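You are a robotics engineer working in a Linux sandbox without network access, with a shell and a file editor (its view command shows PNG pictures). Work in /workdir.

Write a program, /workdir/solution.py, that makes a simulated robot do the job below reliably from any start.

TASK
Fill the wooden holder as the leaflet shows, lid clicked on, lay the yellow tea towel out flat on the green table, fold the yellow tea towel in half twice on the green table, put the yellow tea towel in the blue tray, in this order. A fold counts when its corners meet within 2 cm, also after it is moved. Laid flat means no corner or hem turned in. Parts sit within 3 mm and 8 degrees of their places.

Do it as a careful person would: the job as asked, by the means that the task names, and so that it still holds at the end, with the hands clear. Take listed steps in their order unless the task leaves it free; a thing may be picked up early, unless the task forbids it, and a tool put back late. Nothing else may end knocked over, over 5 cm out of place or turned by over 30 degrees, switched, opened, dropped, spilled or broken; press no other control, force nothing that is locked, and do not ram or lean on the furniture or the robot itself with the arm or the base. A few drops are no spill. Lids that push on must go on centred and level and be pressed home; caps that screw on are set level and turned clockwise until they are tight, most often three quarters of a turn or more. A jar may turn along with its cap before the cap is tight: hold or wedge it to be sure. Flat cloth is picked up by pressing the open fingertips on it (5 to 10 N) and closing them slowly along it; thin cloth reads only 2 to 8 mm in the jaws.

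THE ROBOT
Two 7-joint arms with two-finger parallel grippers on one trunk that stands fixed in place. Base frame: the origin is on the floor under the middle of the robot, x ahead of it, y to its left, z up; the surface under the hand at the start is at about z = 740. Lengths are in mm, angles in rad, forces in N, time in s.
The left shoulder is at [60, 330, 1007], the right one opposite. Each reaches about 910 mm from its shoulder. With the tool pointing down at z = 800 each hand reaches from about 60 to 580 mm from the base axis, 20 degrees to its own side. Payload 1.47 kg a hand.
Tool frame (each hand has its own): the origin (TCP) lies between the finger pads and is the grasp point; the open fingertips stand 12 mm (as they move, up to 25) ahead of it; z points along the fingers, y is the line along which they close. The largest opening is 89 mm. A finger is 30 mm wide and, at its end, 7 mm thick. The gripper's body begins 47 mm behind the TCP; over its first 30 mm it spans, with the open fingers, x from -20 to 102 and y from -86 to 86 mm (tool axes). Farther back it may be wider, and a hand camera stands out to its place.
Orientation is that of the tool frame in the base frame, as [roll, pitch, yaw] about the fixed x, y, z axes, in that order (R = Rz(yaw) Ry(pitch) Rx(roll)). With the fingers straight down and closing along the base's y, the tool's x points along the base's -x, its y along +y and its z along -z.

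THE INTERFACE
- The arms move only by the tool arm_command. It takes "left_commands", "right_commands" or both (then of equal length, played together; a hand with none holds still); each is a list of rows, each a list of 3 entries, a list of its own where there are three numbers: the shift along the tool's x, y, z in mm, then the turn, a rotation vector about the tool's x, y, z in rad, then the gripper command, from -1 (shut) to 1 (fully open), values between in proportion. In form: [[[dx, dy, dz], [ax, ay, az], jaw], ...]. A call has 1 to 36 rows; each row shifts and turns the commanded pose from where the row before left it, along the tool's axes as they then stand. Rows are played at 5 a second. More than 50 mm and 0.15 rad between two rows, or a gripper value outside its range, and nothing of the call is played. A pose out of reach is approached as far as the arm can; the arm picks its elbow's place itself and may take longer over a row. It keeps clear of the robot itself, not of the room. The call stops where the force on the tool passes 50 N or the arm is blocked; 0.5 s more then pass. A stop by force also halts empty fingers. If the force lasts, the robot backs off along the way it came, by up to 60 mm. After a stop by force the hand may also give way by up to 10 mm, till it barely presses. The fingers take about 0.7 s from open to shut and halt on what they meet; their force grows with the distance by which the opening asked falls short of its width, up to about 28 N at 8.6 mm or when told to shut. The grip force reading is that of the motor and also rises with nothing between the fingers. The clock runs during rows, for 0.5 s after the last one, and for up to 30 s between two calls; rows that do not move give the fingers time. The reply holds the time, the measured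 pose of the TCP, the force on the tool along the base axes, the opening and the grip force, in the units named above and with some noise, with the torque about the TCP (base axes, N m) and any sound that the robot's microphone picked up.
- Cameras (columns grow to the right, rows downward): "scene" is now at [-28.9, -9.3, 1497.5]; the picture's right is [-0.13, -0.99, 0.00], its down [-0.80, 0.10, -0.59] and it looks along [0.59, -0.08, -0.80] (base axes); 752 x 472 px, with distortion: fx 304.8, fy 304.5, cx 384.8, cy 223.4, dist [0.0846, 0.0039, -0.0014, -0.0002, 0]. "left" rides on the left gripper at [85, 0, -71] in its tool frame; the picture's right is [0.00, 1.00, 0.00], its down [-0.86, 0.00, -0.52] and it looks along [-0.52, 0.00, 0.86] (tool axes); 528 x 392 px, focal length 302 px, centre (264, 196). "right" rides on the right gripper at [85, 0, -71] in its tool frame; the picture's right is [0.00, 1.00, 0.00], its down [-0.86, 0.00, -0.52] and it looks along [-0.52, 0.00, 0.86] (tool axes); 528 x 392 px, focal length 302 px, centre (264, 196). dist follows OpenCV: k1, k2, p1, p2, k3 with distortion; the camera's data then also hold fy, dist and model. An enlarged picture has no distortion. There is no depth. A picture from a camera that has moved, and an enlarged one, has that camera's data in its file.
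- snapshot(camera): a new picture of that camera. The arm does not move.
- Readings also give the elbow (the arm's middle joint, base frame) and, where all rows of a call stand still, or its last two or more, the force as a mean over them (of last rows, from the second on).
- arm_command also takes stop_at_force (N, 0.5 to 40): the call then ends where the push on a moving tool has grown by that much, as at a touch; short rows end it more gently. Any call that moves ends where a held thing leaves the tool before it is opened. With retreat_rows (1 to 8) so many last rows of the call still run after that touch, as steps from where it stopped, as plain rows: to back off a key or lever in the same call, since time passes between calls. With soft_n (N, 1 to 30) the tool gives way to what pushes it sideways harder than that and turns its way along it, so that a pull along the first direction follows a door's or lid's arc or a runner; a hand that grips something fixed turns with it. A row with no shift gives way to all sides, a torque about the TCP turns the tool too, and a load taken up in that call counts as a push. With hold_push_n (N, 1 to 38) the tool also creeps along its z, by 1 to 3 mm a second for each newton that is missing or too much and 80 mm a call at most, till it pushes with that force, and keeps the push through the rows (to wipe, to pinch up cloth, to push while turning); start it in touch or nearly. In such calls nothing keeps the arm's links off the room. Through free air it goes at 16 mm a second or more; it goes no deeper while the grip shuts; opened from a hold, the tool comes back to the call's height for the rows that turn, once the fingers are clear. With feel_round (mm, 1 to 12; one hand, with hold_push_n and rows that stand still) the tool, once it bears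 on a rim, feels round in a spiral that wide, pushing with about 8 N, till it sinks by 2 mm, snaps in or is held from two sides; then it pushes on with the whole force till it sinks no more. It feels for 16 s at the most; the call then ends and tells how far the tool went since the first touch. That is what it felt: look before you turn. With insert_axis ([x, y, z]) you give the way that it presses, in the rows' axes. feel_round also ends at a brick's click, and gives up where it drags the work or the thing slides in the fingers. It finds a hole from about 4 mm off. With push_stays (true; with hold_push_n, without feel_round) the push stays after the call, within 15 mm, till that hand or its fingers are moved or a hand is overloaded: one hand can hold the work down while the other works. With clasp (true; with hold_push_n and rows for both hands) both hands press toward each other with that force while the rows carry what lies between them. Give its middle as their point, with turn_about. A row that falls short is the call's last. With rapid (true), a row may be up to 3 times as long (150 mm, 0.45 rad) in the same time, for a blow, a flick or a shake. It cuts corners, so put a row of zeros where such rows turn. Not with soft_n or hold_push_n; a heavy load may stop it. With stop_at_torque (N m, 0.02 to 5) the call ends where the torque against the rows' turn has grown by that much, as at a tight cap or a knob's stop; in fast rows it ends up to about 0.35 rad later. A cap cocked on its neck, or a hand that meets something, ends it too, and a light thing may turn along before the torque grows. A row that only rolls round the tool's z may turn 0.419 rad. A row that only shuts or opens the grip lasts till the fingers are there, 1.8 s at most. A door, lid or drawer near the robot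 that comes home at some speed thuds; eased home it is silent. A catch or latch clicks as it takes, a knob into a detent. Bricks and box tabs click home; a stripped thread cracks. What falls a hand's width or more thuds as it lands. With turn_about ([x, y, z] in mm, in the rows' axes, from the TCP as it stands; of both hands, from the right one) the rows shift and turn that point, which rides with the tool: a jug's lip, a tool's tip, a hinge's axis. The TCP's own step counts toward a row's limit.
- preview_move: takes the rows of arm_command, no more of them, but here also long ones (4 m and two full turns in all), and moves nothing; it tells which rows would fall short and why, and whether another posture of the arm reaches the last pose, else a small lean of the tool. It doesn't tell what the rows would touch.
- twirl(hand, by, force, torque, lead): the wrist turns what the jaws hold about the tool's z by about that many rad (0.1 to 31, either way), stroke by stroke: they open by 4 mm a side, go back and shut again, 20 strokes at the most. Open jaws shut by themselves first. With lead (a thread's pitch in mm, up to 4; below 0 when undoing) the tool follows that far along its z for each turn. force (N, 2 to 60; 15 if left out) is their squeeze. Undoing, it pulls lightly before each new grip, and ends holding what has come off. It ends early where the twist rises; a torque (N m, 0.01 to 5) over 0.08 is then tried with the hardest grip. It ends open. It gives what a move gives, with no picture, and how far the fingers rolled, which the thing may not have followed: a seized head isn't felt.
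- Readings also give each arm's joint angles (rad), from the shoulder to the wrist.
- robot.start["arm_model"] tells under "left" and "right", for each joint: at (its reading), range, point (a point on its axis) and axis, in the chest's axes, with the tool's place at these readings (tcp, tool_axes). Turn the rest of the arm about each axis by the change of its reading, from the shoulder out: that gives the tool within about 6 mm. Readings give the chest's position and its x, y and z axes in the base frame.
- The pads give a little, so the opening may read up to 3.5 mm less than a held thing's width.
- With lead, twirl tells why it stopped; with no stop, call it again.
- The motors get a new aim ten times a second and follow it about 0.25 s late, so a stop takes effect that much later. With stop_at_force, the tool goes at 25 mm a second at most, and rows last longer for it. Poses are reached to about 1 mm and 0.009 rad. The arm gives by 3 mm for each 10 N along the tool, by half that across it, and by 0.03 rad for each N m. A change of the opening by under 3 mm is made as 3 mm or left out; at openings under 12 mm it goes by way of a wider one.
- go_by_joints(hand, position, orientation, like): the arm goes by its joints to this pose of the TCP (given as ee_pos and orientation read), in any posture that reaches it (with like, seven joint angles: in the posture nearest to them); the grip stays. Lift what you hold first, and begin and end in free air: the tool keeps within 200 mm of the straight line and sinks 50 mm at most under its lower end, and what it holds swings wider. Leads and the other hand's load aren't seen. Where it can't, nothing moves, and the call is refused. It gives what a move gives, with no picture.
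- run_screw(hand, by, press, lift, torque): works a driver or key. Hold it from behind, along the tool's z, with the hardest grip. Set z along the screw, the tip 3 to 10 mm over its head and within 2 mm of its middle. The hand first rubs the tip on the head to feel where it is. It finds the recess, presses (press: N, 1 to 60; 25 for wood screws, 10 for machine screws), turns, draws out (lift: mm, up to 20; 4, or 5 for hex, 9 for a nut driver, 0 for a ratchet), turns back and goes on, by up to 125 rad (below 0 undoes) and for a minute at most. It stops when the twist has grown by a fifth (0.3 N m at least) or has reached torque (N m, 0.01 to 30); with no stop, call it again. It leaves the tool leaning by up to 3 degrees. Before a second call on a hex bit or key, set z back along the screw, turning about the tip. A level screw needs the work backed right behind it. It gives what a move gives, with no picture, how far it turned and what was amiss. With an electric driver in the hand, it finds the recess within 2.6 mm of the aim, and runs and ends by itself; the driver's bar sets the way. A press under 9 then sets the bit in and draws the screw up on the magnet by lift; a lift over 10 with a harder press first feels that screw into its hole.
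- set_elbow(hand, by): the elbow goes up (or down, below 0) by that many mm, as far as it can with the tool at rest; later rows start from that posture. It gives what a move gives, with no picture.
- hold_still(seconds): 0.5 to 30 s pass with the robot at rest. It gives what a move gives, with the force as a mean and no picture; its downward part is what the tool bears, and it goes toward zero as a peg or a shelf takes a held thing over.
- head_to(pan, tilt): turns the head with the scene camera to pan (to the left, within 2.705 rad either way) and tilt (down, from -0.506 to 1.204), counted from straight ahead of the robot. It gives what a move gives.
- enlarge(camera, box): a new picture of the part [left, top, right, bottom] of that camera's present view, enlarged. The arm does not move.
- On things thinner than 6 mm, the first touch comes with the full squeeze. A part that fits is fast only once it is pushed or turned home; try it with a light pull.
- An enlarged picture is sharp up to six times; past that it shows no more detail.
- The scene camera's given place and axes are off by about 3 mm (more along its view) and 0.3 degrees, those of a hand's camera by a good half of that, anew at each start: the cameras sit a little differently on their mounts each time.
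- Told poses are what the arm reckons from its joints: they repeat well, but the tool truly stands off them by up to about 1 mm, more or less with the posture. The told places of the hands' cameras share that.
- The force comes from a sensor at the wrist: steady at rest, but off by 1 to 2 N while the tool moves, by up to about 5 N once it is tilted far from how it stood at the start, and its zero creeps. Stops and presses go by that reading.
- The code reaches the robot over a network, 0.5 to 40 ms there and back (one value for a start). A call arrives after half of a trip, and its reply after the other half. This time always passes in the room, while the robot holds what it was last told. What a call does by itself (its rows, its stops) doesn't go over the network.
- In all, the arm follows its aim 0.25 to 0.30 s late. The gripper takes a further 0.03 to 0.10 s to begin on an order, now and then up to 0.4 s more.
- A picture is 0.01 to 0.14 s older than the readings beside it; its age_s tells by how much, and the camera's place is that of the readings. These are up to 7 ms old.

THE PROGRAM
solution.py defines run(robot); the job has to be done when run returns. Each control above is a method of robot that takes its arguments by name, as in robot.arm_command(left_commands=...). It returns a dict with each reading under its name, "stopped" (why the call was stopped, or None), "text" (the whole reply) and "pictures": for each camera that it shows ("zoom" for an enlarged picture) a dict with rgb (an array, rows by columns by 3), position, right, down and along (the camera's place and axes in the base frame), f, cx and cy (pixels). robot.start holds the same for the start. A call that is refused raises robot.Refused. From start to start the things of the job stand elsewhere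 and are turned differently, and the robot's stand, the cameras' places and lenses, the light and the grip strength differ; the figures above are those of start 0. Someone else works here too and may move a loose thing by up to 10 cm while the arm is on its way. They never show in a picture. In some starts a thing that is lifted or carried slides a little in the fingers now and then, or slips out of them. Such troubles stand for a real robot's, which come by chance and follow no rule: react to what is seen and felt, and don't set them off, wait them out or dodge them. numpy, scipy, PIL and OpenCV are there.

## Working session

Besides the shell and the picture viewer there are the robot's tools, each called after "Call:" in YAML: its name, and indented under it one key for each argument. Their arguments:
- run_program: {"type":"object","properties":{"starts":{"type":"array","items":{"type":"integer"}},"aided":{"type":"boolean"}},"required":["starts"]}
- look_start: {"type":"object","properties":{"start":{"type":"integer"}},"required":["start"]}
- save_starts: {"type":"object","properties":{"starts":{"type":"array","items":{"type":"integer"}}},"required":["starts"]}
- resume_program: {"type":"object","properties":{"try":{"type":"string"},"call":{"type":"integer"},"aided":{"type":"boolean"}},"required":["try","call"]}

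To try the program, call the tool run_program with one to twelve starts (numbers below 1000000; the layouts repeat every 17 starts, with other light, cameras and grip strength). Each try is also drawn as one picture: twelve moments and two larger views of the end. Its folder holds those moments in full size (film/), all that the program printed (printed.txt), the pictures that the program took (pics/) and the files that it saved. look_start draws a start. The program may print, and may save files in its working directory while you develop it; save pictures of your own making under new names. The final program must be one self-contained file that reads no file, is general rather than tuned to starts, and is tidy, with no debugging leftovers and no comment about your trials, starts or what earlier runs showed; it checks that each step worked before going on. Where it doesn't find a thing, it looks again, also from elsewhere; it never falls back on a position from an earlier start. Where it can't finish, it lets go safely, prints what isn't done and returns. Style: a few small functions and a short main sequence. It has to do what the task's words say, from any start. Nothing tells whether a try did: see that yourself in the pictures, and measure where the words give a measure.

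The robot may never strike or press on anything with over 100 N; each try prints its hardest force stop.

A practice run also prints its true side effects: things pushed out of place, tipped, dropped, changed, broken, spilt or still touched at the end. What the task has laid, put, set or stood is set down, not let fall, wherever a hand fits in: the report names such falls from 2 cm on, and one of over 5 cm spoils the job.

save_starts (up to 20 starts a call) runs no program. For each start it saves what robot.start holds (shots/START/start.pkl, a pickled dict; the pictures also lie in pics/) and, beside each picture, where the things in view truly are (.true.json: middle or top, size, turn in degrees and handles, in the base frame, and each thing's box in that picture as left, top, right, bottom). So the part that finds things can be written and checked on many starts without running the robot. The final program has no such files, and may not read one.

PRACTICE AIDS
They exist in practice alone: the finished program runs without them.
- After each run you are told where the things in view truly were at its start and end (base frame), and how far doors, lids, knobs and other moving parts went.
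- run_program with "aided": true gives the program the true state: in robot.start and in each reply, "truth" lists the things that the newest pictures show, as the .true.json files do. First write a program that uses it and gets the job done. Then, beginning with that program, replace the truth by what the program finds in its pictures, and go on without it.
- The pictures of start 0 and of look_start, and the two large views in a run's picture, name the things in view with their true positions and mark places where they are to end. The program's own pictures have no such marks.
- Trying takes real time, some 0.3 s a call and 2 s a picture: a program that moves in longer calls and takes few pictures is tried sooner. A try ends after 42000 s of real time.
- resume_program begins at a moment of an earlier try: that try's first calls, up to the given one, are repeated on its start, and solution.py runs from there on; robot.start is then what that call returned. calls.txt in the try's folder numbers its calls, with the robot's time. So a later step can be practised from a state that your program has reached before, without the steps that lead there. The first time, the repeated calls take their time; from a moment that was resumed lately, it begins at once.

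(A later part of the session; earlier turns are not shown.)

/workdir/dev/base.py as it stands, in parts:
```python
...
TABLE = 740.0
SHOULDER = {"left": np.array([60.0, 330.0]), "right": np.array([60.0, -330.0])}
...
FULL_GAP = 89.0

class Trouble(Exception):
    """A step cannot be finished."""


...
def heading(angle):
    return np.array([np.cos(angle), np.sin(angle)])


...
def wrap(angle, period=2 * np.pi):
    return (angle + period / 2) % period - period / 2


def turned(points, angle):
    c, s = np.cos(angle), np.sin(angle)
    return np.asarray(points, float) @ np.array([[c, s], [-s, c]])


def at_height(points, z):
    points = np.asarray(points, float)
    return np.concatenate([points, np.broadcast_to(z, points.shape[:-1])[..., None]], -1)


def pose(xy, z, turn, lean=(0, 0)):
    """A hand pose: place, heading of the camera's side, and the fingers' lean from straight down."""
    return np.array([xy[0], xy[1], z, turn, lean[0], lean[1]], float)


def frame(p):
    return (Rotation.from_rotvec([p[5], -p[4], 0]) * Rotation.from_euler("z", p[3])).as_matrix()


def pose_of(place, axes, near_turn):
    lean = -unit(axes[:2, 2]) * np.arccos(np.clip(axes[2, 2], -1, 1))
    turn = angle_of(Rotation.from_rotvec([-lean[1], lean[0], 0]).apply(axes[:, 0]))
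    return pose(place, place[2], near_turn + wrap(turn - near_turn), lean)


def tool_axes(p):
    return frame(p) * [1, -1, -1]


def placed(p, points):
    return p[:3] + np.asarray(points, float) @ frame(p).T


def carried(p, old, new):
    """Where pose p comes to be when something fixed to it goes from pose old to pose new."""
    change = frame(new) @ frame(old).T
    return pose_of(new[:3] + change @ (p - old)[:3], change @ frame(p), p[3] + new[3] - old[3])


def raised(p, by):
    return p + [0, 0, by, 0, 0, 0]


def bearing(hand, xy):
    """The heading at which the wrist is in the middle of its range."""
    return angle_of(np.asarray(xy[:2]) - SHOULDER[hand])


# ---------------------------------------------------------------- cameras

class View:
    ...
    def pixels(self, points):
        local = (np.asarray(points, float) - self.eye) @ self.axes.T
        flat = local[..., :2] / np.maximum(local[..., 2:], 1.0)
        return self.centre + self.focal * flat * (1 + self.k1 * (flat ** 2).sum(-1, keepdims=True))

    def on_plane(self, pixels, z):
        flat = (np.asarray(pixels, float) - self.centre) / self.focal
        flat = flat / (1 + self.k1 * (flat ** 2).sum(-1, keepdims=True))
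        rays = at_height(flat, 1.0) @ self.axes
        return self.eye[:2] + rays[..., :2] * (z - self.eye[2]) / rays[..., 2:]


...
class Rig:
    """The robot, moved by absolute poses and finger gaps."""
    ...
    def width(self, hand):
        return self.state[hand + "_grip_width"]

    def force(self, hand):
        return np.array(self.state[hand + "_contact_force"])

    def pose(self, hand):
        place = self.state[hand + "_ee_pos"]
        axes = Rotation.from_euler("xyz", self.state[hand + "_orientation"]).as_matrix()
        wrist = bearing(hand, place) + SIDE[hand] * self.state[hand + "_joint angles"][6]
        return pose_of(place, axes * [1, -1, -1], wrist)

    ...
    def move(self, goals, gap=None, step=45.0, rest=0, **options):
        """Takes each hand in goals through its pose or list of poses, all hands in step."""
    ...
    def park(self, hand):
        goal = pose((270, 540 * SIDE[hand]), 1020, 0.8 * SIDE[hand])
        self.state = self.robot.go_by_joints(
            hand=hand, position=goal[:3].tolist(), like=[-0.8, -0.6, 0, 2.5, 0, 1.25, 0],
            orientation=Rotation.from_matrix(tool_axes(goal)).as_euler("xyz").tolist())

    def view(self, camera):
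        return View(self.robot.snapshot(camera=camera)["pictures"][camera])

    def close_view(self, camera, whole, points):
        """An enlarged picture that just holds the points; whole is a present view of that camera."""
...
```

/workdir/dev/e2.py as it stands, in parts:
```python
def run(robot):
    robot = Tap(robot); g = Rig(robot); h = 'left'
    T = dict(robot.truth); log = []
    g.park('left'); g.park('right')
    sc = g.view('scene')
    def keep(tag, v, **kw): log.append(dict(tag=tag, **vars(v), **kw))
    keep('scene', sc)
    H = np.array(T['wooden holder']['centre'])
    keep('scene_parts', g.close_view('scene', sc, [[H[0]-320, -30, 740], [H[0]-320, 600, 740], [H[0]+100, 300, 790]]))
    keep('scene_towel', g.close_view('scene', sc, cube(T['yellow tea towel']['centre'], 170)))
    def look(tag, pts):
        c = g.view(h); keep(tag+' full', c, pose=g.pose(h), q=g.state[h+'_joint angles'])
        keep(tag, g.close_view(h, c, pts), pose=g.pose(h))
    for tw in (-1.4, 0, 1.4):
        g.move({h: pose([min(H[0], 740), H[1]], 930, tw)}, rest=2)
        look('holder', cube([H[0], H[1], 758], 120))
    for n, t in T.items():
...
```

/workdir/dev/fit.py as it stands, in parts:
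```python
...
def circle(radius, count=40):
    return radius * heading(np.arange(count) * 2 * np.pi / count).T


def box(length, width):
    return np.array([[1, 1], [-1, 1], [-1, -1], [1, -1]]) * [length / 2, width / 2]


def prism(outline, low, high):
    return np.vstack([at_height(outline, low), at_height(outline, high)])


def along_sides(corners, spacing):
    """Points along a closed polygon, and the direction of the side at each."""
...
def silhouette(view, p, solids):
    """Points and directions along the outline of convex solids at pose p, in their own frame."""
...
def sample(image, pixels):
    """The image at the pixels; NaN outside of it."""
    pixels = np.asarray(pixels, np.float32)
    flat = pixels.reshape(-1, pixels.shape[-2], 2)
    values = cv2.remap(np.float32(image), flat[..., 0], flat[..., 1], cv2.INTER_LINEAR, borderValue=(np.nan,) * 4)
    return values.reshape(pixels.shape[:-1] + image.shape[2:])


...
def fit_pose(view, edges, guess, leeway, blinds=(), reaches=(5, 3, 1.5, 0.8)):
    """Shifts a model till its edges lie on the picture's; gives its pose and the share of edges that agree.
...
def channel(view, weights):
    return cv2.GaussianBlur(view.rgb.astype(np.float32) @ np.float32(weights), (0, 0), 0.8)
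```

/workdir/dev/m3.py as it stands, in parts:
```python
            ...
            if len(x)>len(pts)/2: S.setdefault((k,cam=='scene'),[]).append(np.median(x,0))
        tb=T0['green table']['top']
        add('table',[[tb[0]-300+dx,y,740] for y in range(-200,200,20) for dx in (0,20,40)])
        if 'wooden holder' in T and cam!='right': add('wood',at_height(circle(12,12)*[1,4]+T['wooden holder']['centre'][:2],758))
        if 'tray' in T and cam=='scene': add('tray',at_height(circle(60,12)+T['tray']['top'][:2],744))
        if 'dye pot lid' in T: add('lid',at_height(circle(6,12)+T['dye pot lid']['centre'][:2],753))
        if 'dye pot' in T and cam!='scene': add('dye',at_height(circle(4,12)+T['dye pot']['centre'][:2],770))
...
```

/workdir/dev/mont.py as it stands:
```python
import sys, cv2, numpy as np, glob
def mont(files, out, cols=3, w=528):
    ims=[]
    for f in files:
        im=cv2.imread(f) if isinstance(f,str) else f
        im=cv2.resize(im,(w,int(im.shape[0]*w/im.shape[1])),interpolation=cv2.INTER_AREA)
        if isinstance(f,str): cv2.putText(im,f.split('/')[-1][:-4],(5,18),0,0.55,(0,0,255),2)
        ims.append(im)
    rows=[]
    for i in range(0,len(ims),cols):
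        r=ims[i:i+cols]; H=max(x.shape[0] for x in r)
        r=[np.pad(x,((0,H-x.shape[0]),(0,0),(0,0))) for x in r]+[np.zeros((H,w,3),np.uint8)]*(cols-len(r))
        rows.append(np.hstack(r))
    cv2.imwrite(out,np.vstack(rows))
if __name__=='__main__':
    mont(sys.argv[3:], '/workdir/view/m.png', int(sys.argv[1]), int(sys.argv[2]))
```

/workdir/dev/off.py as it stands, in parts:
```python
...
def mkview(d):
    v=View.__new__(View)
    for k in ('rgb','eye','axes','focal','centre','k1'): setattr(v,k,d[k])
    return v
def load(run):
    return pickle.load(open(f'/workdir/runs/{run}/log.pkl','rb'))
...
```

```bash
cd /workdir/dev && cat > parts.py <<'EOF'


# ---------------------------------------------------------------- maps of the table

def colours(view):
    """Masks of the picture by kind of colour."""
    logs = np.log(cv2.GaussianBlur(view.rgb.astype(np.float32), (0, 0), 0.7) + 6)
    red, blue = logs[..., 0] - logs[..., 1], logs[..., 2] - logs[..., 1]
    return {"green": (red < -0.1) & (blue < 0.05), "red": red > 0.55, "blue": (red < -0.15) & (blue > 0.15),
            "warm": (red > 0) & (red < 0.5) & (blue < -0.22), "pale": (abs(red) < 0.13) & (abs(blue) < 0.22)}


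class Map:
    """A grid over the table: rows run along x, columns along y."""

    def __init__(self, low, high, cell):
        self.low, self.cell = np.array(low, float), cell
        self.shape = tuple(np.ceil((np.array(high) - self.low) / cell).astype(int))
        self.xy = self.low + cell * np.indices(self.shape).transpose(1, 2, 0)

    def layer(self, view, image, z):
        """The image laid onto the level z; 0 where the picture does not reach."""
        return np.nan_to_num(sample(image, view.pixels(at_height(self.xy, z))))

    def value(self, layer, points):
        cells = (np.asarray(points) - self.low) / self.cell
        return ndimage.map_coordinates(np.float32(layer), np.moveaxis(cells, -1, 0), order=1, mode="nearest")

    def filled(self, outline):
        cells = (cv2.convexHull(np.float32(outline))[:, 0] - self.low) / self.cell
        return cv2.fillConvexPoly(np.zeros(self.shape, np.uint8), np.int32(cells[:, ::-1].round()), 1) > 0

    def mean_in(self, layer, inside, radius):
        """At each cell, the mean of the layer over the offsets for which inside(offsets) holds."""
        n = int(radius / self.cell) + 1
        kernel = np.float32(inside(self.cell * (np.indices((2 * n + 1,) * 2).transpose(1, 2, 0) - n)))
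        return cv2.filter2D(layer, -1, kernel / kernel.sum(), borderType=cv2.BORDER_CONSTANT)

    def ring_mean(self, layer, inner, outer):
        return self.mean_in(layer, lambda d: (np.hypot(*d.T).T >= inner) & (np.hypot(*d.T).T <= outer), outer)

    def peaks(self, score, least, apart):
        """Places of the local maxima, best first."""
        places, score = [], score.copy()
        while score.max() > least:
            places.append(self.xy[np.unravel_index(score.argmax(), self.shape)])
            score[np.linalg.norm(self.xy - places[-1], axis=-1) < apart] = least
        return places


def largest_patch(mask):
    labels, count = ndimage.label(mask)
    return labels == 1 + np.bincount(labels.ravel(), minlength=2)[1:].argmax() if count else mask


def find_table(view):
    """The lowest and the highest corner of the green table top."""
    grid = Map((150, -950), (1350, 850), 3)
    green = largest_patch(ndimage.binary_opening(grid.layer(view, colours(view)["green"], TABLE) > 0.5, iterations=3))
    top = grid.xy[green]
    if len(top) < 20000:
        return None
    fronts = grid.xy[green.argmax(0), 0, 0][green.any(0)]
    near = top[top[:, 0] < np.median(fronts) + 250]
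    apron = TABLE_THICKNESS * (np.median(fronts) - view.eye[0]) / (view.eye[2] - TABLE + TABLE_THICKNESS)
    return (np.array([np.percentile(fronts, 30) + apron, np.percentile(near[:, 1], 0.3)]),
            np.array([np.percentile(top[:, 0], 99.5), np.percentile(near[:, 1], 99.7)]))


# ---------------------------------------------------------------- the holder and its parts

@dataclass(frozen=True, eq=False)
class Part:
    name: str
    kind: str
    width: float    # where it is gripped
    height: float
    tips: float     # how far above its underside the fingertips hold it
    seat: tuple     # its underside's place in the holder's frame
    depth: float    # how far it sinks into or over its seat
    foot: np.ndarray = None
    sides: int = 0  # turns that look alike; 0 if it is round


TABLE_THICKNESS = 25.0
HOLDER = (240.0, 100.0, 18.0)
RINGS = [Part(name + " ring", "ring", 58 - 9 * k, 16, 9 if k else 5, (-78, 0, 18 + 10 * k), 10)
         for k, name in enumerate(["large", "medium", "small", "tiny"])]
STAMPS = [Part(name + " stamp", "stamp", 14, 50, 27, seat, 8, foot, sides) for name, seat, foot, sides in [
    ("round", (-18, -25, 10), circle(12), 0), ("square", (-18, 25, 10), box(22, 22), 4),
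    ("triangular", (34, -27, 10), turned(circle(17, 3), np.pi / 2), 3), ("oblong", (34, 25, 10), box(32, 16), 2)]]
POT = Part("dye pot", "pot", 40, 30, 12, (87, 0, 10), 8, circle(20))
LID = Part("lid", "lid", 40, 13, 3, (87, 0, 34), 6)


def solids_of(part):
    if part.kind == "stamp":
        return [prism(part.foot, 0, 12.6), np.vstack([prism(circle(7), 12.6, 48), at_height(circle(5), 50)])]
    if part.kind == "pot":
        return [prism(circle(20), 0, 23.3), prism(circle(16), 23.3, 30)]
    return [np.vstack([prism(circle(part.width / 2), 0, part.height - 1),
                       at_height(circle(part.width / 2 - (part.kind == "lid")), part.height)])]


def rim(outline, z):
    return along_sides(at_height(outline, z), 2)


def part_edges(view, part):
    """The edges that fit_pose lays on a picture of this part."""
    if part.kind == "ring":
        bright, radius = channel(view, [0, 0, 1]), part.width / 2
        return lambda p: [(bright, *rim(circle(radius), 16)), (bright, *rim(circle(radius - 1.6)[::-1], 16))]
    if part.kind == "pot":
        red, bright = channel(view, [1, -1, 0]), channel(view, [0, 0, 1])
        return lambda p: [(red, *rim(circle(13.5), 30)), (bright, *silhouette(view, p, solids_of(part)))]
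    tint = channel(view, [0, -1, 1] if part.kind == "lid" else [1, -1.6, 0])
    return lambda p: [(tint, *silhouette(view, p, solids_of(part)))]


def holder_edges(view, filled):
    """The edges of the board and of the holes that are still empty."""
    bright = channel(view, [1, 0, 0])
    points, ways = rim(box(*HOLDER[:2]), HOLDER[2])
    straight = (abs(points[:, :2]) < np.array(HOLDER[:2]) / 2 - 10).any(1)
    edges = [(bright, points[straight], ways[straight])]
    for part in STAMPS + [POT]:
        if part not in filled:
            points, ways = rim(part.foot[::-1] + part.seat[:2], HOLDER[2])
            edges.append((bright, points + 0.6 * np.cross([0, 0, 1], ways), ways))
    return lambda p: edges


def spot_parts(view, grid, part):
    """Places on the table where the picture suggests a part of this kind, best first."""
    colour = colours(view)
    if part.kind == "stamp":
        stem = np.mean([grid.layer(view, colour["red"], TABLE + z) for z in range(3, 50, 5)], axis=0)
        above = grid.layer(view, colour["red"], TABLE + 50)
        return grid.peaks(grid.ring_mean(stem, 0, 6) - 0.3 * grid.ring_mean(above, 9, 12), 0.68, 20)
    z, radius = TABLE + part.height, part.width / 2
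    if part.kind == "ring":
        bright = grid.layer(view, view.rgb.min(2), z)
        ridge = np.clip(ndimage.white_tophat(bright, 5) / 20, 0, 1)
        score = grid.ring_mean(ridge, radius - 2, radius + 0.3) - grid.ring_mean(ridge, radius - 7, radius - 4)
        return grid.peaks(score * grid.ring_mean(grid.layer(view, colour["green"], z), 0, radius - 4), 0.3, 20)
    if part.kind == "pot":
        red, pale = grid.layer(view, colour["red"], z), grid.layer(view, colour["pale"], z)
        return grid.peaks(grid.ring_mean(red, 0, 12) * grid.ring_mean(pale, 14.5, 17), 0.45, 20)
    blue, green = grid.layer(view, colour["blue"], z), grid.layer(view, colour["green"], z)
    return grid.peaks(grid.ring_mean(blue, 0, 18) * grid.ring_mean(green, 26, 32), 0.35, 30)


def name_stamp(view, xy, stamps):
    """Which of the stamps, at which pose, best covers the red around this place."""
    handle = pose(xy, TABLE, 0)
    tint, red = channel(view, [1, -1.6, 0]), colours(view)["red"]
    top = [np.vstack([prism(circle(7), 30, 48), at_height(circle(5), 50)])]
    handle = fit_pose(view, lambda p: [(tint, *silhouette(view, p, top))], handle, [3, 3, 0, 0, 0, 0])[0]

    def overlap(choice):
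        mask = np.zeros(red.shape, np.uint8)
        for solid in solids_of(choice[0]):
            cv2.fillConvexPoly(mask, cv2.convexHull(np.int32(view.pixels(placed(choice[1], solid)).round())), 1)
        return (2.0 * red[mask > 0] - 1).sum()

    return max(((part, pose(handle, TABLE, turn)) for part in stamps
                for turn in np.arange(0, 2 * np.pi / part.sides if part.sides else 0.1, 0.12)), key=overlap)


def spot_holder(view, grid, filled):
    """The holder's pose from a picture that shows all of it, or None."""
    colour = colours(view)
    warm, green = (grid.layer(view, colour[name], TABLE + 14) for name in ("warm", "green"))
    turns = np.radians(np.arange(0, 180, 5))

    def beyond(offsets, turn):
        return (abs(turned(offsets, -turn)) - np.array(HOLDER[:2]) / 2).max(-1)

    scores = np.array([grid.mean_in(warm, lambda d: beyond(d, turn) < 0, 135)
                       + grid.mean_in(green - warm, lambda d: abs(beyond(d, turn) - 10) < 6, 155) for turn in turns])
    for xy in grid.peaks(scores.max(0), 0.9, 60)[:3]:
        turn = turns[np.argmax([grid.value(score, [xy])[0] for score in scores])]
        fits = [fit_pose(view, holder_edges(view, filled), pose(xy, TABLE, turn + flip), [5, 5, 0, 0.1, 0, 0],
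                         reaches=(8, 5, 3, 1.5)) for flip in (0, np.pi)]
        p, share = max(fits, key=lambda fit: fit[1])
        if share > 0.45:
            return p
    return None
EOF
sed -i '1i from dataclasses import dataclass\n' base.py
cat > m4.py <<'EOF'
from off import *
NAMES={'dye pot':POT,'dye pot lid':LID}
for p in RINGS: NAMES[p.name.replace(' ring',' pastry ring')]=p
for p in STAMPS: NAMES[p.name.replace(' stamp',' cake stamp')]=p
runs=sys.argv[1:]
for run in runs:
    T,log=load(run)
    D={d['tag']:d for d in log}
    tb=find_table(mkview(D['scene'])); t=T['green table']['top']
    print(run,'table err',tb[0]-[t[0]-340,t[1]-590],tb[1]-[t[0]+340,t[1]+590])
    v=mkview(D['scene_parts']); t0=time.time()
    H=T['wooden holder']; p=spot_holder(v,Map(*tb,4),[])
    print('  holder',None if p is None else (p[:2]-H['centre'][:2],np.degrees(wrap(p[3]-np.radians(H['yaw']))).round(1)),round(time.time()-t0,2))
    grid=Map(tb[0]+[0,450],tb[1]-[130,0],1.25)
    out=[]
    for part in RINGS+[POT,LID,STAMPS[0]]:
        c=spot_parts(v,grid,part)
        tr=np.array([T[n]['centre'][:2] for n,q in NAMES.items() if q is part or q.kind==part.kind=='stamp'])
        out.append(part.name.split()[0]+':'+','.join(str(int(np.linalg.norm(tr-x,axis=1).min())) for x in c))
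    print('  ',' '.join(out),round(time.time()-t0,2))
    out=[]
    for d in log:
        n=d['tag']
        if n.endswith(' full') and n[:-5] in NAMES:
            part=NAMES[n[:-5]]; v=mkview(d); c=np.array(T[n[:-5]]['centre'][:2])
            cs=spot_parts(v,Map(c-130,c+130,1.25),part)
            xy=min(cs,key=lambda x:np.linalg.norm(x-c)) if cs else None
            if xy is None: out.append(n+' MISSED'); continue
            g=pose(xy,740,0)
        elif n in NAMES and xy is not None:
            vf=v; v=mkview(d); q=part
            if part.kind=='stamp': q,g=name_stamp(v,xy,STAMPS)
            p,s=fit_pose(v,part_edges(v,q),g,[3,3,2,.15*(q.sides>0),0,0])
            pf,sf=fit_pose(vf,part_edges(vf,q),p,[3,3,0,.15*(q.sides>0),0,0])
            out.append(f"{part.name[:3]}{'' if q is part else ' WRONG'} {len(cs)} {s:.2f} {np.degrees(wrap(p[3]-np.radians(T[n]['yaw']),2*np.pi/max(1,q.sides)))*(q.sides>0):.1f} {((pf-p)[:3]@tool_axes(d['pose']))[:2]}")
    print('  ',' | '.join(out))
EOF
python3 m4.py 006_start0 006_start5 006_start9
```

```text
006_start0 table err [-21.15  -4.  ] [-11.  -2.]
  holder (array([-14.75,  -6.07]), np.float64(-0.1)) 0.23
   large:14 medium:12,113 small:16,281 tiny:14,163 dye:16 lid:18 round:15,17,13,13,4 0.87
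   lar 1 0.99 -0.0 [-0.17 -0.19] | lar 1 0.95 -0.0 [0.08 0.23] | med 1 0.96 0.0 [ 0.33 -0.14] | med 1 0.84 0.0 [0.32 0.21] | sma 1 0.99 0.0 [ 0.29 -0.02] | sma 1 0.90 0.0 [0.17 0.32] | tin 1 0.94 -0.0 [-0.21 -0.12] | tin 1 0.93 -0.0 [-0.26  0.07] | rou WRONG 3 0.44 3.6 [0.01 0.  ] | rou WRONG 3 0.44 -29.9 [0.06 0.01] | squ WRONG 1 0.56 -0.3 [0.1  0.08] | squ WRONG 1 0.48 -44.3 [0.07 0.02] | tri 3 1.00 -0.3 [-0.08  0.01] | tri 4 0.98 -0.1 [-0.01 -0.01] | obl WRONG 3 0.65 0.0 [-0.03  0.01] | obl 1 1.00 0.2 [-0.06 -0.01] | dye 1 0.89 0.0 [-0.23  0.06] | dye 1 0.88 0.0 [-0.18 -0.06] | lid 1 0.95 -0.0 [-0.23  0.06] | lid 1 0.99 -0.0 [-0.06  0.05]
006_start5 table err [-15.66  -3.  ] [-4. -4.]
  holder (array([-9.75, -3.58]), np.float64(0.8)) 0.23
   large:10 medium:11,161 small:8,167,95 tiny:6,147,301 dye:11 lid:15 round:8,7,8,11,9 0.87
   lar 1 0.99 -0.0 [ 0.01 -0.02] | lar 1 0.98 -0.0 [0.03 0.02] | med 1 0.95 -0.0 [-0.01 -0.02] | med 1 1.00 -0.0 [0.1  0.05] | sma 1 0.99 0.0 [-0.07  0.02] | sma 1 1.00 0.0 [-0.03 -0.05] | tin 1 0.85 -0.0 [0.11 0.01] | tin 1 0.89 -0.0 [0.08 0.06] | rou 3 0.94 0.0 [-0.03  0.03] | rou 1 1.00 0.0 [ 0.08 -0.08] | squ 3 0.94 0.5 [ 0.01 -0.02] | squ 5 1.00 0.5 [-0.02 -0.02] | tri 1 1.00 0.6 [-0.01 -0.03] | tri 1 1.00 0.5 [-0.    0.04] | obl 1 1.00 0.0 [-0.05 -0.04] | obl 2 1.00 0.1 [-0.04  0.04] | dye 1 0.92 -0.0 [-0.14 -0.04] | dye pot full MISSED | lid 1 0.98 0.0 [-0.1  -0.06] | lid 1 0.96 0.0 [-0.12 -0.04]
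006_start9 table err [-15.63  -7.  ] [14.  7.]
  holder (array([-6.02,  2.18]), np.float64(0.2)) 0.23
   large:4 medium:4,226 small:4,318 tiny:5,159 dye:7 lid:8 round:4,6,7,11,14 0.79
   lar 1 0.84 0.0 [ 0.15 -0.1 ] | lar 1 0.93 0.0 [ 0.09 -0.04] | med 1 0.95 -0.0 [-0.1  -0.01] | med 1 0.93 -0.0 [0.05 0.06] | sma 1 0.76 -0.0 [0.01 0.01] | sma 1 0.74 -0.0 [0.21 0.03] | tin 1 0.85 -0.0 [-0.11 -0.03] | tin 1 0.96 -0.0 [0.01 0.04] | rou WRONG 2 0.48 -16.7 [0.09 0.1 ] | rou WRONG 4 0.21 -18.9 [-4.55  0.43] | squ WRONG 2 0.57 -0.0 [-0.02  0.09] | squ 1 1.00 0.6 [0.03 0.06] | tri 3 1.00 0.1 [-0.03  0.  ] | tri 3 1.00 0.4 [ 0.02 -0.06] | obl 3 0.99 0.1 [-0.02 -0.02] | obl 5 1.00 0.2 [-0.05  0.04] | dye 1 0.92 0.0 [-0.15 -0.03] | dye pot full MISSED | lid 1 0.95 0.0 [-0.2   0.11] | lid 1 0.96 0.0 [-0.03  0.03]
```

```bash
cd /workdir/dev && python3 - <<'EOF'
s=open('parts.py').read()
s=s.replace('''            "warm": (red > 0) & (red < 0.5) & (blue < -0.22), "pale": (abs(red) < 0.13) & (abs(blue) < 0.22)}''','''            "warm": (red > 0) & (red < 0.5) & (blue < -0.22), "reddish": red > 0.05}''')
s=s.replace('''        red, pale = grid.layer(view, colour["red"], z), grid.layer(view, colour["pale"], z)
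''','''        pale = view.rgb.min(2) > 1.25 * np.median(view.rgb.min(2)[colour["green"]])
        red, pale = grid.layer(view, colour["red"], z), grid.layer(view, pale, z)
''')
a=s.index('def name_stamp'); b=s.index('def spot_holder')
s=s[:a]+'''def fit_loose(view, part, xy):
    """Pose of the part if it stands near xy, and how well the picture agrees."""
    guess = pose(xy, TABLE, 0)
    if part.kind == "stamp":
        tint, red = channel(view, [1, -1.6, 0]), colours(view)["reddish"]
        knob = [np.vstack([prism(circle(7), 30, 48), at_height(circle(5), 50)])]
        guess = fit_pose(view, lambda p: [(tint, *silhouette(view, p, knob))], guess, [3, 3, 0, 0, 0, 0])[0]

        def overlap(p):
            mask = np.zeros(red.shape, np.uint8)
            cv2.fillConvexPoly(mask, cv2.convexHull(np.int32(view.pixels(placed(p, solids_of(part)[0])))), 1)
            return red[mask > 0].sum()

        turns = np.arange(0, 2 * np.pi / part.sides, 0.1) if part.sides else [0]
        guess = max((pose(guess, TABLE, turn) for turn in turns), key=overlap)
    return fit_pose(view, part_edges(view, part), guess, [3, 3, 1.5, 0.2 * bool(part.sides), 0, 0])


'''+s[b:]
s=s.replace("TABLE_THICKNESS = 25.0","TABLE_THICKNESS = 35.0")
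open('parts.py','w').write(s)
s=open('m4.py').read()
s=s.replace('''            if part.kind=='stamp': q,g=name_stamp(v,xy,STAMPS)
            p,s=fit_pose(v,part_edges(v,q),g,[3,3,2,.15*(q.sides>0),0,0])
''','''            fits=sorted([(*fit_loose(v,q,xy),q) for q in (STAMPS if part.kind=='stamp' else [part])],key=lambda f:-f[1])
            p,s,q=fits[0]
''').replace("{len(cs)} {s:.2f} {np.degrees(wrap(p[3]-np.radians(T[n]['yaw']),2*np.pi/max(1,q.sides)))*(q.sides>0):.1f} {((pf-p)[:3]@tool_axes(d['pose']))[:2]}","{s:.2f}/{fits[-1 if len(fits)==1 else 1][1]:.2f}")
open('m4.py','w').write(s)
s=open('base.py').read()
s=s.replace('''# ---------------------------------------------------------------- cameras''','''def in_reach(hand, p, spare=15):
    """Whether the wrist is near enough to the shoulder at this pose."""
    fingers = tool_axes(p)[:, 2]
    flange = p[:3] - 247 * fingers - at_height(SHOULDER[hand], 1007)
    along = flange @ fingers
    return np.hypot(along, np.linalg.norm(flange - along * fingers) - 76) < 645 - spare


# ---------------------------------------------------------------- cameras''')
s=s.replace('''class Trouble(Exception):''','''def finger_reach(gap):
    """How far the fingertips stand ahead of the TCP at this opening."""
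    return np.interp(gap, [0, 15, 30, 50, 70, 89], [24.5, 25.2, 24.8, 22.9, 18.6, 12.3])


class Trouble(Exception):''')
open('base.py','w').write(s)
EOF
python3 m4.py 006_start0 006_start5 006_start9
cat > holder.py <<'EOF'


# ---------------------------------------------------------------- filling the holder

HAND = "left"
CLEAR = TABLE + 80  # a carried part's underside passes over everything at this height


def finger_blinds(rig):
    """Solids that hold the two fingers."""
    hand, gap = rig.pose(HAND), rig.width(HAND)
    finger = prism(box(37, 22), -finger_reach(gap) - 2, 40)
    return [placed(hand, finger + [0, side * (gap / 2 + 9), 0]) for side in (-1, 1)]


def grasp_pose(part, at, turn, pitch):
    """The hand's pose when it holds the part that stands at `at`."""
    tips = pose(at, at[2] + part.tips + 15 * np.sin(pitch) * (part.tips < 10), turn, pitch * heading(turn))
    return pose_of(placed(tips, [0, 0, finger_reach(part.width)]), frame(tips), turn)


def look_pose(xy, z, turn):
    """A pose in reach, with the fingers as near to upright as may be."""
    turn = bearing(HAND, xy) + wrap(turn - bearing(HAND, xy))
    poses = [pose(xy, z, turn, lean * heading(bearing(HAND, xy))) for lean in np.arange(0, 0.7, 0.05)]
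    return next((p for p in poses if in_reach(HAND, p)), poses[-1])


class Filling:
    """Puts the parts into the holder, with the left hand."""

    def __init__(self, rig, table):
        self.rig, self.table = rig, table
        self.filled, self.spots, self.holder = [], {}, None

    def overviews(self):
        """Views of the parts' side of the table: the head's first, then the hand's from several places."""
        rig, (low, high) = self.rig, self.table
        self.rise()
        rig.park(HAND)
        area = np.array([[low[0], high[1]], [low[0], high[1] - 700], [low[0] + 480, high[1] - 350]])
        yield rig.close_view("scene", rig.view("scene"), at_height(area, TABLE))
        for ahead, across in [(120, 170), (330, 170), (330, 430), (120, 430), (120, 700)]:
            xy = np.array([min(low[0] + ahead, 650), high[1] - across])
            rig.move({HAND: look_pose(xy, TABLE + 260, bearing(HAND, xy))}, gap=FULL_GAP, rest=1)
            yield rig.view(HAND)

    def rise(self, z=TABLE + 130):
        now = self.rig.pose(HAND)
        if now[2] < z - 5:
            self.rig.move({HAND: look_pose(now, z, now[3])})

    def seat(self, part):
        return pose_of(placed(self.holder, part.seat), frame(self.holder), self.holder[3])

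    def is_loose(self, xy):
        inside = (abs(turned(xy - self.holder[:2], -self.holder[3])) < np.array(HOLDER[:2]) / 2).all()
        return not inside and (xy > self.table[0] - 25).all() and (xy < self.table[1] + 25).all()

    def survey(self, view):
        """Notes where the view shows the holder and the parts that are still to go in."""
        holder = spot_holder(view, Map(*self.table, 4), self.filled)
        if holder is not None:
            self.holder = holder
        if self.holder is not None:
            grid = Map(self.table[0] + [-25, 350], self.table[1] + [-100, 25], 1.25)
            for part in RINGS + [STAMPS[0], POT, LID]:
                if part.kind == "stamp" or part not in self.filled:
                    self.spots[self.key(part)] = [xy for xy in spot_parts(view, grid, part) if self.is_loose(xy)][:6]

    @staticmethod
    def key(part):
        return part.kind if part.kind == "stamp" else part.name

    def inspect(self, xy, parts):
        """Looks at a place from above; gives (part, pose, view) if one of the parts stands there or near."""
        rig = self.rig
        for _ in range(2):
            self.rise()
            rig.move({HAND: look_pose(xy, TABLE + 130, bearing(HAND, xy))}, gap=FULL_GAP, rest=1)
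            view = rig.view(HAND)
            near = [spot for spot in spot_parts(view, Map(xy - 140, xy + 140, 1.25), parts[0]) if self.is_loose(spot)]
            if not near:
                return None
            last, xy = xy, min(near, key=lambda spot: np.linalg.norm(spot - xy))
            if np.linalg.norm(xy - last) < 30:
                break
        close = rig.close_view(HAND, view, prism(box(75, 75) + xy, TABLE, TABLE + 50))
        p, share, part = max(((*fit_loose(close, part, xy), part) for part in parts), key=lambda fit: fit[1])
        note("inspect", part.name, p, share)
        return (part, pose(p, TABLE, p[3]), view) if share > (0.75 if part.kind == "stamp" else 0.45) else None

    def find(self, parts):
        views = self.overviews()
        while True:
            spots = self.spots.get(self.key(parts[0]), [])
            while spots:
                if found := self.inspect(spots.pop(0), parts):
                    return found
            view = next(views, None)
            if view is None:
                raise Trouble(f"the {parts[0].name} is nowhere to be seen")
            self.survey(view)

    def choose_grasp(self, part, at, view):
        """The hand's pose on the part: with room for the fingers, and in reach here and over the seat."""
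        grid = Map(at[:2] - 90, at[:2] + 90, 1.5)
        taken = (grid.layer(view, ~colours(view)["green"], TABLE + 15) > 0.5) & (grid.xy > self.table[0] + 15).all(-1)
        taken &= grid.xy[..., 1] < self.table[1][1] - 15
        for solid in solids_of(part):
            own = view.on_plane(view.pixels(placed(at, solid)), TABLE + 15)
            taken &= ~ndimage.binary_dilation(grid.filled(own), iterations=3)
        taken[0, 0] = True
        room = ndimage.distance_transform_edt(~ndimage.binary_opening(taken, np.ones((1, 1)))) * grid.cell
        fingers = np.array([[x, side * (part.width / 2 + y)] for x in range(-16, 17, 4) for y in (5, 12, 19)
                            for side in (-1, 1)])
        choices = []
        for twist in np.arange(-2.0, 2.01, 0.1):
            turn = bearing(HAND, at) + twist
            for pitch in np.arange(0, 0.4, 0.04):
                grasp = grasp_pose(part, at, turn, pitch)
                over = carried(grasp, at, self.goal(part, at, grasp))
                if in_reach(HAND, raised(grasp, 70)) and in_reach(HAND, raised(over, 70)):
                    free = min(grid.value(room, turned(fingers, turn) + at[:2]).min(), 10)
                    choices.append((abs(twist) + abs(over[3] - bearing(HAND, over)) + 12 * pitch - free, grasp))
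                    break
        if not choices:
            raise Trouble(f"the {part.name} is out of reach")
        return min(choices, key=lambda choice: choice[0])[1]

    def goal(self, part, held, hand):
        """The pose on its seat that the held part gets to with the wrist least turned."""
        seat = self.seat(part)
        turn = held[3] + bearing(HAND, seat) - hand[3]
        if part.sides:
            turn += wrap(seat[3] - turn, 2 * np.pi / part.sides)
        return pose_of(seat[:3], frame(pose(seat, 0, turn, seat[4:])), turn)

    def holds(self, part):
        return abs(self.rig.width(HAND) - part.width + 1.5) < 4

    def pick(self, part, at, view):
        """Grips and lifts the part; gives its pose in the hand, or None."""
        rig, grasp = self.rig, self.choose_grasp(part, at, view)
        above = raised(grasp, part.height - part.tips + 12)
        rig.move({HAND: [raised(grasp, 70), above]}, gap=part.width + 18, step=30, rest=2)
        view = rig.view(HAND)
        seen, share = fit_pose(view, part_edges(view, part), at, [3, 3, 0, 0.1 * bool(part.sides), 0, 0], finger_blinds(rig))
        note("pregrasp", seen - at, share, grasp)
        if share < 0.35 or np.linalg.norm(seen[:2] - at[:2]) > 5:
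            return None
        grasp[:2] += seen[:2] - at[:2]
        if rig.move({HAND: grasp}, step=5, stop_at_force=6):
            return None
        rig.move({HAND: grasp}, gap=part.width + 4, rest=1)
        rig.move({HAND: grasp}, gap=part.width - 10, rest=2)
        grasp = rig.pose(HAND)
        note("gripped", rig.width(HAND), rig.force(HAND))
        if not self.holds(part):
            rig.move({HAND: grasp}, gap=part.width + 18, rest=2)
            return None
        rig.move({HAND: [raised(grasp, 8), raised(grasp, CLEAR - TABLE)]}, step=20)
        seen[:2] -= (seen[:2] - grasp[:2]) @ heading(grasp[3] + np.pi / 2) * heading(grasp[3] + np.pi / 2)
        return carried(seen, grasp, rig.pose(HAND))

    def carry(self, held, to, **options):
        """Moves the held part to a pose; gives the pose that it has then."""
        hand = self.rig.pose(HAND)
        self.rig.move({HAND: carried(hand, held, to)}, **options)
        return carried(held, hand, self.rig.pose(HAND))

    def compare(self, part, held):
        """Fits the held part and the holder in one picture; gives the part's pose, or None without the holder."""
        rig = self.rig
        view, blinds = rig.view(HAND), finger_blinds(rig)
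        close = rig.close_view(HAND, view, placed(held, prism(circle(max(part.width, 36) / 2 + 6), 0, part.height)))
        seen, share = fit_pose(close, part_edges(close, part), held, [2, 2, 2, 0.1 * bool(part.sides), 0.03, 0.03], blinds)
        blinds += [placed(seen, solid * [1.15, 1.15, 1]) for solid in solids_of(part)]
        blinds += [placed(self.seat(done), solid * [1.1, 1.1, 1]) for done in self.filled for solid in solids_of(done)]
        holder, agree = fit_pose(view, holder_edges(view, self.filled), self.holder, [5, 5, 2, 0.1, 0, 0], blinds,
                                 reaches=(9, 5, 3, 1.5, 0.8))
        note("compare part", np.r_[(seen - held)[:3] @ frame(rig.pose(HAND)), np.degrees((seen - held)[3:])], round(share, 2),
             "holder", np.r_[(holder - self.holder)[:3], np.degrees((holder - self.holder)[3])], round(agree, 2))
        keep("compare", view, close=vars(close), held=held, seen=seen, holder=holder, guess=self.holder, blinds=blinds,
             part=part.name, hand=rig.pose(HAND), width=rig.width(HAND), filled=[p.name for p in self.filled])
        if agree < 0.45:
            return None
        self.holder = holder
        return seen if share > 0.3 else held

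    def insert(self, part, held):
        rig = self.rig
        for lift in (None, part.depth + 6):
            goal = self.goal(part, held, rig.pose(HAND))
            held = self.carry(held, raised(goal, lift or CLEAR - goal[2]), step=30, rest=2)
            if not self.holds(part):
                return False
            held = self.compare(part, held)
            if held is None:
                raise Trouble("lost the holder")
            goal = self.goal(part, held, rig.pose(HAND))
            held = self.carry(held, raised(goal, held[2] - goal[2]), rest=1)
            note("aligned", held - goal)
        held = self.carry(held, raised(goal, -3), step=1.5, stop_at_force=5)
        note("down", held - goal, rig.force(HAND), rig.state["text"][-300:].split("head pan")[-1])
        rig.move({HAND: rig.pose(HAND)}, gap=part.width + 10, rest=2)
        self.rise()
        if part is LID:
            top = raised(goal, part.height + finger_reach(0))
            rig.move({HAND: look_pose(top, top[2] + 14, bearing(HAND, top))}, gap=0, rest=2)
            rig.move({HAND: raised(rig.pose(HAND), -25)}, step=1.5, stop_at_force=5)
            note("touch", rig.pose(HAND) - top)
            rig.move({HAND: rig.pose(HAND)}, rest=10, hold_push_n=36)
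            note("pressed", rig.pose(HAND) - top, rig.force(HAND), rig.state["text"][-300:].split("head pan")[-1])
            self.rise()
        return True

    def fill(self):
        for parts in [[ring] for ring in RINGS] + [STAMPS] * 4 + [[POT], [LID]]:
            for _ in range(5):
                part, at, view = self.find([part for part in parts if part not in self.filled])
                held = self.pick(part, at, view)
                if held is not None and self.insert(part, held):
                    self.filled.append(part)
                    break
                self.spots[self.key(part)].insert(0, at[:2])
            else:
                raise Trouble(f"the {part.name} is not in the holder")
EOF
cat > dbg.py <<'EOF'

# ---- development helpers
import pickle, time, os
np.set_printoptions(precision=2, suppress=True, linewidth=200)
TAP = None; LOG = []
class Tap:
    """Wraps the robot: keeps the truth."""
    def __init__(s, robot):
        global TAP
        TAP = s
        s._r = robot; s.start = robot.start; s.Refused = robot.Refused; s.truth = {}; s.n = 0; s.last = None; s.t0 = time.time(); s.t = 0
        s._note(robot.start)
    def _note(s, r):
        for t in r.get('truth') or []: s.truth[t['name']] = t
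        s.last = r; s.t = r.get('time', s.t)
        return r
    def __getattr__(s, name):
        def f(**kw):
            r = getattr(s._r, name)(**kw); s.n += 1
            if 'sound' in r.get('text', '') or 'heard' in r.get('text', ''): note('SOUND', [l for l in r['text'].split('\n') if 'sound' in l or 'heard' in l])
            return s._note(r)
        return f
def note(*a):
    with open('notes.txt', 'a') as f:
        print(f'[{TAP.n} {TAP.t:.0f}s]', *[round(float(x), 2) if isinstance(x, (float, np.floating)) else x for x in a], file=f)
def keep(tag, v, **kw):
    with open('log.pkl', 'ab') as f:
        pickle.dump(dict(tag=tag, n=TAP.n, **(vars(v) if v is not None else {}), **kw), f)
def show(g, tag, h):
    r = g.state
    note(f"{tag} {h[0]} {np.round(g.pose(h)[:3],1).tolist()} {np.round(g.pose(h)[3:],2).tolist()} F={r[h+'_contact_force']} w={r[h+'_grip_width']} {'STOP '+r['stopped'][:70] if r['stopped'] else ''}")
EOF
cat > e3.py <<'EOF'
def run(robot):
    robot = Tap(robot); rig = Rig(robot)
    rig.park('left'); rig.park('right')
    table = find_table(rig.view('scene'))
    f = Filling(rig, table)
    f.fill()
    rig.park('left')
    sc = rig.view('scene')
    rig.close_view('scene', sc, placed(f.holder, prism(box(260, 120), 0, 60)))
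    print('real', time.time()-robot.t0)
EOF
cat >> off.py <<'EOF'
def loadlog(run):
    out=[]
    with open(f'/workdir/runs/{run}/log.pkl','rb') as f:
        while True:
            try: out.append(pickle.load(f))
            except EOFError: return out
def note(*a): print(*[round(float(x), 2) if isinstance(x, (float, np.floating)) else x for x in a])
def keep(*a,**k): pass
EOF
cat base.py fit.py parts.py holder.py dbg.py e3.py > ../solution.py
```

```text
006_start0 table err [-16.62  -4.  ] [-11.  -2.]
  holder (array([-14.75,  -6.07]), np.float64(-0.1)) 0.21
   large:13 medium:12,112 small:15,281 tiny:13,164 dye:16 lid:18 round:15,13,17,14,4 0.74
   lar 0.99/0.99 | lar 0.95/0.95 | med 0.96/0.96 | med 0.84/0.84 | sma 1.00/1.00 | sma 0.90/0.90 | tin 0.94/0.94 | tin 0.93/0.93 | rou 1.00/0.45 | rou 1.00/0.48 | squ 1.00/0.55 | squ 1.00/0.58 | tri 1.00/0.55 | tri 0.98/0.54 | obl 1.00/0.65 | obl 1.00/0.51 | dye 0.90/0.90 | dye 0.88/0.88 | lid 0.95/0.95 | lid 0.99/0.99
006_start5 table err [-10.56  -3.  ] [-4. -4.]
  holder (array([-9.75, -3.58]), np.float64(0.8)) 0.2
   large:10 medium:11,161 small:8,167 tiny:6,150,301 dye:11 lid:15 round:8,7,9,11,9 0.71
   lar 0.99/0.99 | lar 0.98/0.98 | med 0.96/0.96 | med 1.00/1.00 | sma 0.99/0.99 | sma 1.00/1.00 | tin 0.85/0.85 | tin 0.89/0.89 | rou 0.94/0.45 | rou 1.00/0.46 | squ 0.92/0.56 | squ 1.00/0.60 | tri 1.00/0.57 | tri 1.00/0.56 | obl 1.00/0.53 | obl 1.00/0.51 | dye 0.92/0.92 | dye pot full MISSED | lid 0.97/0.97 | lid 0.96/0.96
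006_start9 table err [-10.52  -7.  ] [14.  7.]
  holder (array([-6.02,  2.18]), np.float64(0.2)) 0.2
   large:4 medium:5,226 small:5,318 tiny:5,159 dye:7 lid:8 round:4,6,7,11,14 0.67
   lar 0.84/0.84 | lar 0.93/0.93 | med 0.95/0.95 | med 0.93/0.93 | sma 0.76/0.76 | sma 0.74/0.74 | tin 0.86/0.86 | tin 0.96/0.96 | rou 1.00/0.46 | rou WRONG 0.26/0.23 | squ 1.00/0.56 | squ 1.00/0.52 | tri 1.00/0.64 | tri 1.00/0.57 | obl 0.99/0.48 | obl 1.00/0.49 | dye 0.92/0.92 | dye pot full MISSED | lid 0.95/0.95 | lid 0.96/0.96
```

Call:
run_program:
  starts: [0,9,12]

```text
start 0: the program crashed; ended at 20 s after 18 calls; force stops 0; side effects: ms large is still touched; picture: runs/007_start0/film.png
truly, at the start (base frame, mm): wooden holder middle [677.0, 350.0, 769.0], turned 92.0 degrees; large pastry ring middle [560.0, 301.0, 748.0], turned 103.0 degrees; medium pastry ring middle [438.0, 254.0, 748.0], turned -90.0 degrees; small pastry ring middle [553.0, 500.0, 748.0], turned -46.0 degrees; tiny pastry ring middle [488.0, 334.0, 748.0], turned 146.0 degrees; round cake stamp middle [470.0, 419.0, 765.0], turned -35.0 degrees; square cake stamp middle [625.0, 127.0, 765.0], turned 79.0 degrees; triangular cake stamp middle [478.0, 477.0, 765.0], turned 80.0 degrees; oblong cake stamp middle [435.0, 347.0, 765.0], turned 64.0 degrees; dye pot middle [578.0, 381.0, 755.0], turned -71.0 degrees; dye pot lid middle [553.0, 166.0, 746.0], turned 74.0 degrees; yellow tea towel middle [661.0, -109.0, 762.0], its own corners [[556.0, -128.0, 741.0], [653.0, -205.0, 741.0], [801.0, -85.0, 741.0], [674.0, 2.0, 766.0]], 20% lying open; green table top [715.0, -50.0, 740.0], turned -90.0 degrees; tray top [600.0, -458.0, 744.0], turned -81.0 degrees
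truly, at the end (base frame, mm): wooden holder middle [677.0, 350.0, 769.0], turned 92.0 degrees; large pastry ring middle [666.0, 266.0, 828.0], turned 100.0 degrees; medium pastry ring middle [438.0, 254.0, 748.0], turned -90.0 degrees; small pastry ring middle [553.0, 500.0, 748.0], turned -46.0 degrees; tiny pastry ring middle [488.0, 334.0, 748.0], turned 146.0 degrees; round cake stamp middle [470.0, 419.0, 765.0], turned -35.0 degrees; square cake stamp middle [625.0, 127.0, 765.0], turned 79.0 degrees; triangular cake stamp middle [478.0, 477.0, 765.0], turned 80.0 degrees; oblong cake stamp middle [435.0, 347.0, 765.0], turned 64.0 degrees; dye pot middle [578.0, 381.0, 755.0], turned -71.0 degrees; dye pot lid middle [553.0, 166.0, 746.0], turned 74.0 degrees; yellow tea towel middle [661.0, -109.0, 762.0], its own corners [[556.0, -128.0, 741.0], [653.0, -205.0, 741.0], [801.0, -85.0, 741.0], [674.0, 2.0, 766.0]], 20% lying open; green table top [715.0, -50.0, 740.0], turned -90.0 degrees; tray top [600.0, -458.0, 744.0], turned -81.0 degrees; holder leaflet middle [928.0, 275.0, 873.0], turned -86.0 degrees; blue tray middle [600.0, -458.0, 752.0], turned -81.0 degrees
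Traceback (most recent call last):
  File "solution.py", line 755, in run
    f.fill()
    ~~~~~~^^
  File "solution.py", line 713, in fill
    if held is not None and self.insert(part, held):
                            ~~~~~~~~~~~^^^^^^^^^^^^
  File "solution.py", line 690, in insert
    raise Trouble("lost the holder")
<run_path>.Trouble: lost the holder

start 9: the program ran to its end; ended at 233 s after 213 calls; force stops 0; side effects: none; picture: runs/007_start9/film.png
truly, at the start (base frame, mm): wooden holder middle [761.0, 284.0, 769.0], turned -91.0 degrees; large pastry ring middle [627.0, 208.0, 748.0], turned -57.0 degrees; medium pastry ring middle [519.0, 405.0, 748.0], turned 91.0 degrees; small pastry ring middle [566.0, 86.0, 748.0], turned 103.0 degrees; tiny pastry ring middle [548.0, 252.0, 748.0], turned 161.0 degrees; round cake stamp middle [507.0, 479.0, 765.0], turned -123.0 degrees; square cake stamp middle [448.0, 356.0, 765.0], turned 57.0 degrees; triangular cake stamp middle [667.0, 336.0, 765.0], turned -136.0 degrees; oblong cake stamp middle [586.0, 393.0, 765.0], turned 99.0 degrees; dye pot middle [662.0, 474.0, 755.0], turned -25.0 degrees; dye pot lid middle [487.0, 265.0, 746.0], turned -109.0 degrees; yellow tea towel middle [717.0, -80.0, 760.0], its own corners [[635.0, -123.0, 741.0], [722.0, -200.0, 752.0], [864.0, -25.0, 741.0], [720.0, 72.0, 741.0]], 28% lying open; green table top [765.0, -50.0, 740.0], turned -90.0 degrees; tray top [605.0, -466.0, 744.0], turned -91.0 degrees
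truly, at the end (base frame, mm): wooden holder middle [761.0, 284.0, 769.0], turned -91.0 degrees; large pastry ring middle [763.0, 363.0, 766.0], turned -43.0 degrees; medium pastry ring middle [762.0, 363.0, 776.0], turned 84.0 degrees; small pastry ring middle [762.0, 362.0, 786.0], turned 127.0 degrees; tiny pastry ring middle [763.0, 362.0, 796.0], turned 173.0 degrees; round cake stamp middle [737.0, 303.0, 775.0], turned -149.0 degrees; square cake stamp middle [787.0, 302.0, 775.0], turned 89.0 degrees; triangular cake stamp middle [739.0, 251.0, 775.0], turned -91.0 degrees; oblong cake stamp middle [785.0, 250.0, 775.0], turned 89.0 degrees; dye pot middle [760.0, 197.0, 765.0], turned -49.0 degrees; dye pot lid middle [761.0, 197.0, 782.0], turned -112.0 degrees; yellow tea towel middle [717.0, -80.0, 760.0], its own corners [[635.0, -123.0, 741.0], [722.0, -200.0, 752.0], [864.0, -25.0, 741.0], [720.0, 72.0, 741.0]], 28% lying open; green table top [765.0, -50.0, 740.0], turned -90.0 degrees; tray top [605.0, -466.0, 744.0], turned -91.0 degrees; blue tray middle [605.0, -466.0, 752.0], turned -91.0 degrees
real 284.98374128341675

start 12: the program crashed; ended at 228 s after 223 calls; force stops 0; side effects: none; picture: runs/007_start12/film.png
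truly, at the start (base frame, mm): wooden holder middle [622.0, 407.0, 769.0], turned -92.0 degrees; large pastry ring middle [601.0, 165.0, 748.0], turned -37.0 degrees; medium pastry ring middle [486.0, 443.0, 748.0], turned 132.0 degrees; small pastry ring middle [409.0, 252.0, 748.0], turned 3.0 degrees; tiny pastry ring middle [369.0, 382.0, 748.0], turned 63.0 degrees; round cake stamp middle [550.0, 249.0, 765.0], turned -3.0 degrees; square cake stamp middle [477.0, 322.0, 765.0], turned -129.0 degrees; triangular cake stamp middle [412.0, 483.0, 765.0], turned -152.0 degrees; oblong cake stamp middle [480.0, 149.0, 765.0], turned -132.0 degrees; dye pot middle [407.0, 105.0, 755.0], turned -101.0 degrees; dye pot lid middle [496.0, 236.0, 746.0], turned 88.0 degrees; yellow tea towel middle [550.0, -89.0, 760.0], its own corners [[467.0, -149.0, 741.0], [586.0, -192.0, 764.0], [685.0, -18.0, 747.0], [508.0, 10.0, 741.0]], 23% lying open; green table top [665.0, -50.0, 740.0], turned -90.0 degrees; tray top [630.0, -363.0, 744.0], turned -73.0 degrees
truly, at the end (base frame, mm): wooden holder middle [622.0, 407.0, 769.0], turned -92.0 degrees; large pastry ring middle [625.0, 485.0, 766.0], turned 2.0 degrees; medium pastry ring middle [625.0, 486.0, 776.0], turned 134.0 degrees; small pastry ring middle [626.0, 485.0, 786.0], turned 29.0 degrees; tiny pastry ring middle [626.0, 485.0, 796.0], turned 71.0 degrees; round cake stamp middle [562.0, 427.0, 760.0], turned -180.0 degrees; square cake stamp middle [627.0, 426.0, 765.0], turned -91.0 degrees; triangular cake stamp middle [592.0, 371.0, 775.0], turned 148.0 degrees; oblong cake stamp middle [646.0, 373.0, 775.0], turned -92.0 degrees; dye pot middle [407.0, 105.0, 755.0], turned -101.0 degrees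; dye pot lid middle [496.0, 236.0, 746.0], turned 88.0 degrees; yellow tea towel middle [550.0, -89.0, 760.0], its own corners [[467.0, -149.0, 741.0], [586.0, -192.0, 764.0], [685.0, -18.0, 747.0], [508.0, 10.0, 741.0]], 23% lying open; green table top [665.0, -50.0, 740.0], turned -90.0 degrees; tray top [630.0, -363.0, 744.0], turned -73.0 degrees
Traceback (most recent call last):
  File "solution.py", line 755, in run
    f.fill()
    ~~~~~~^^
  File "solution.py", line 711, in fill
    part, at, view = self.find([part for part in parts if part not in self.filled])
                     ~~~~~~~~~^^^^^^^^^^^^^^^^^^^^^^^^^^^^^^^^^^^^^^^^^^^^^^^^^^^^^
  File "solution.py", line 592, in find
    raise Trouble(f"the {parts[0].name} is nowhere to be seen")
<run_path>.Trouble: the dye pot is nowhere to be seen
```

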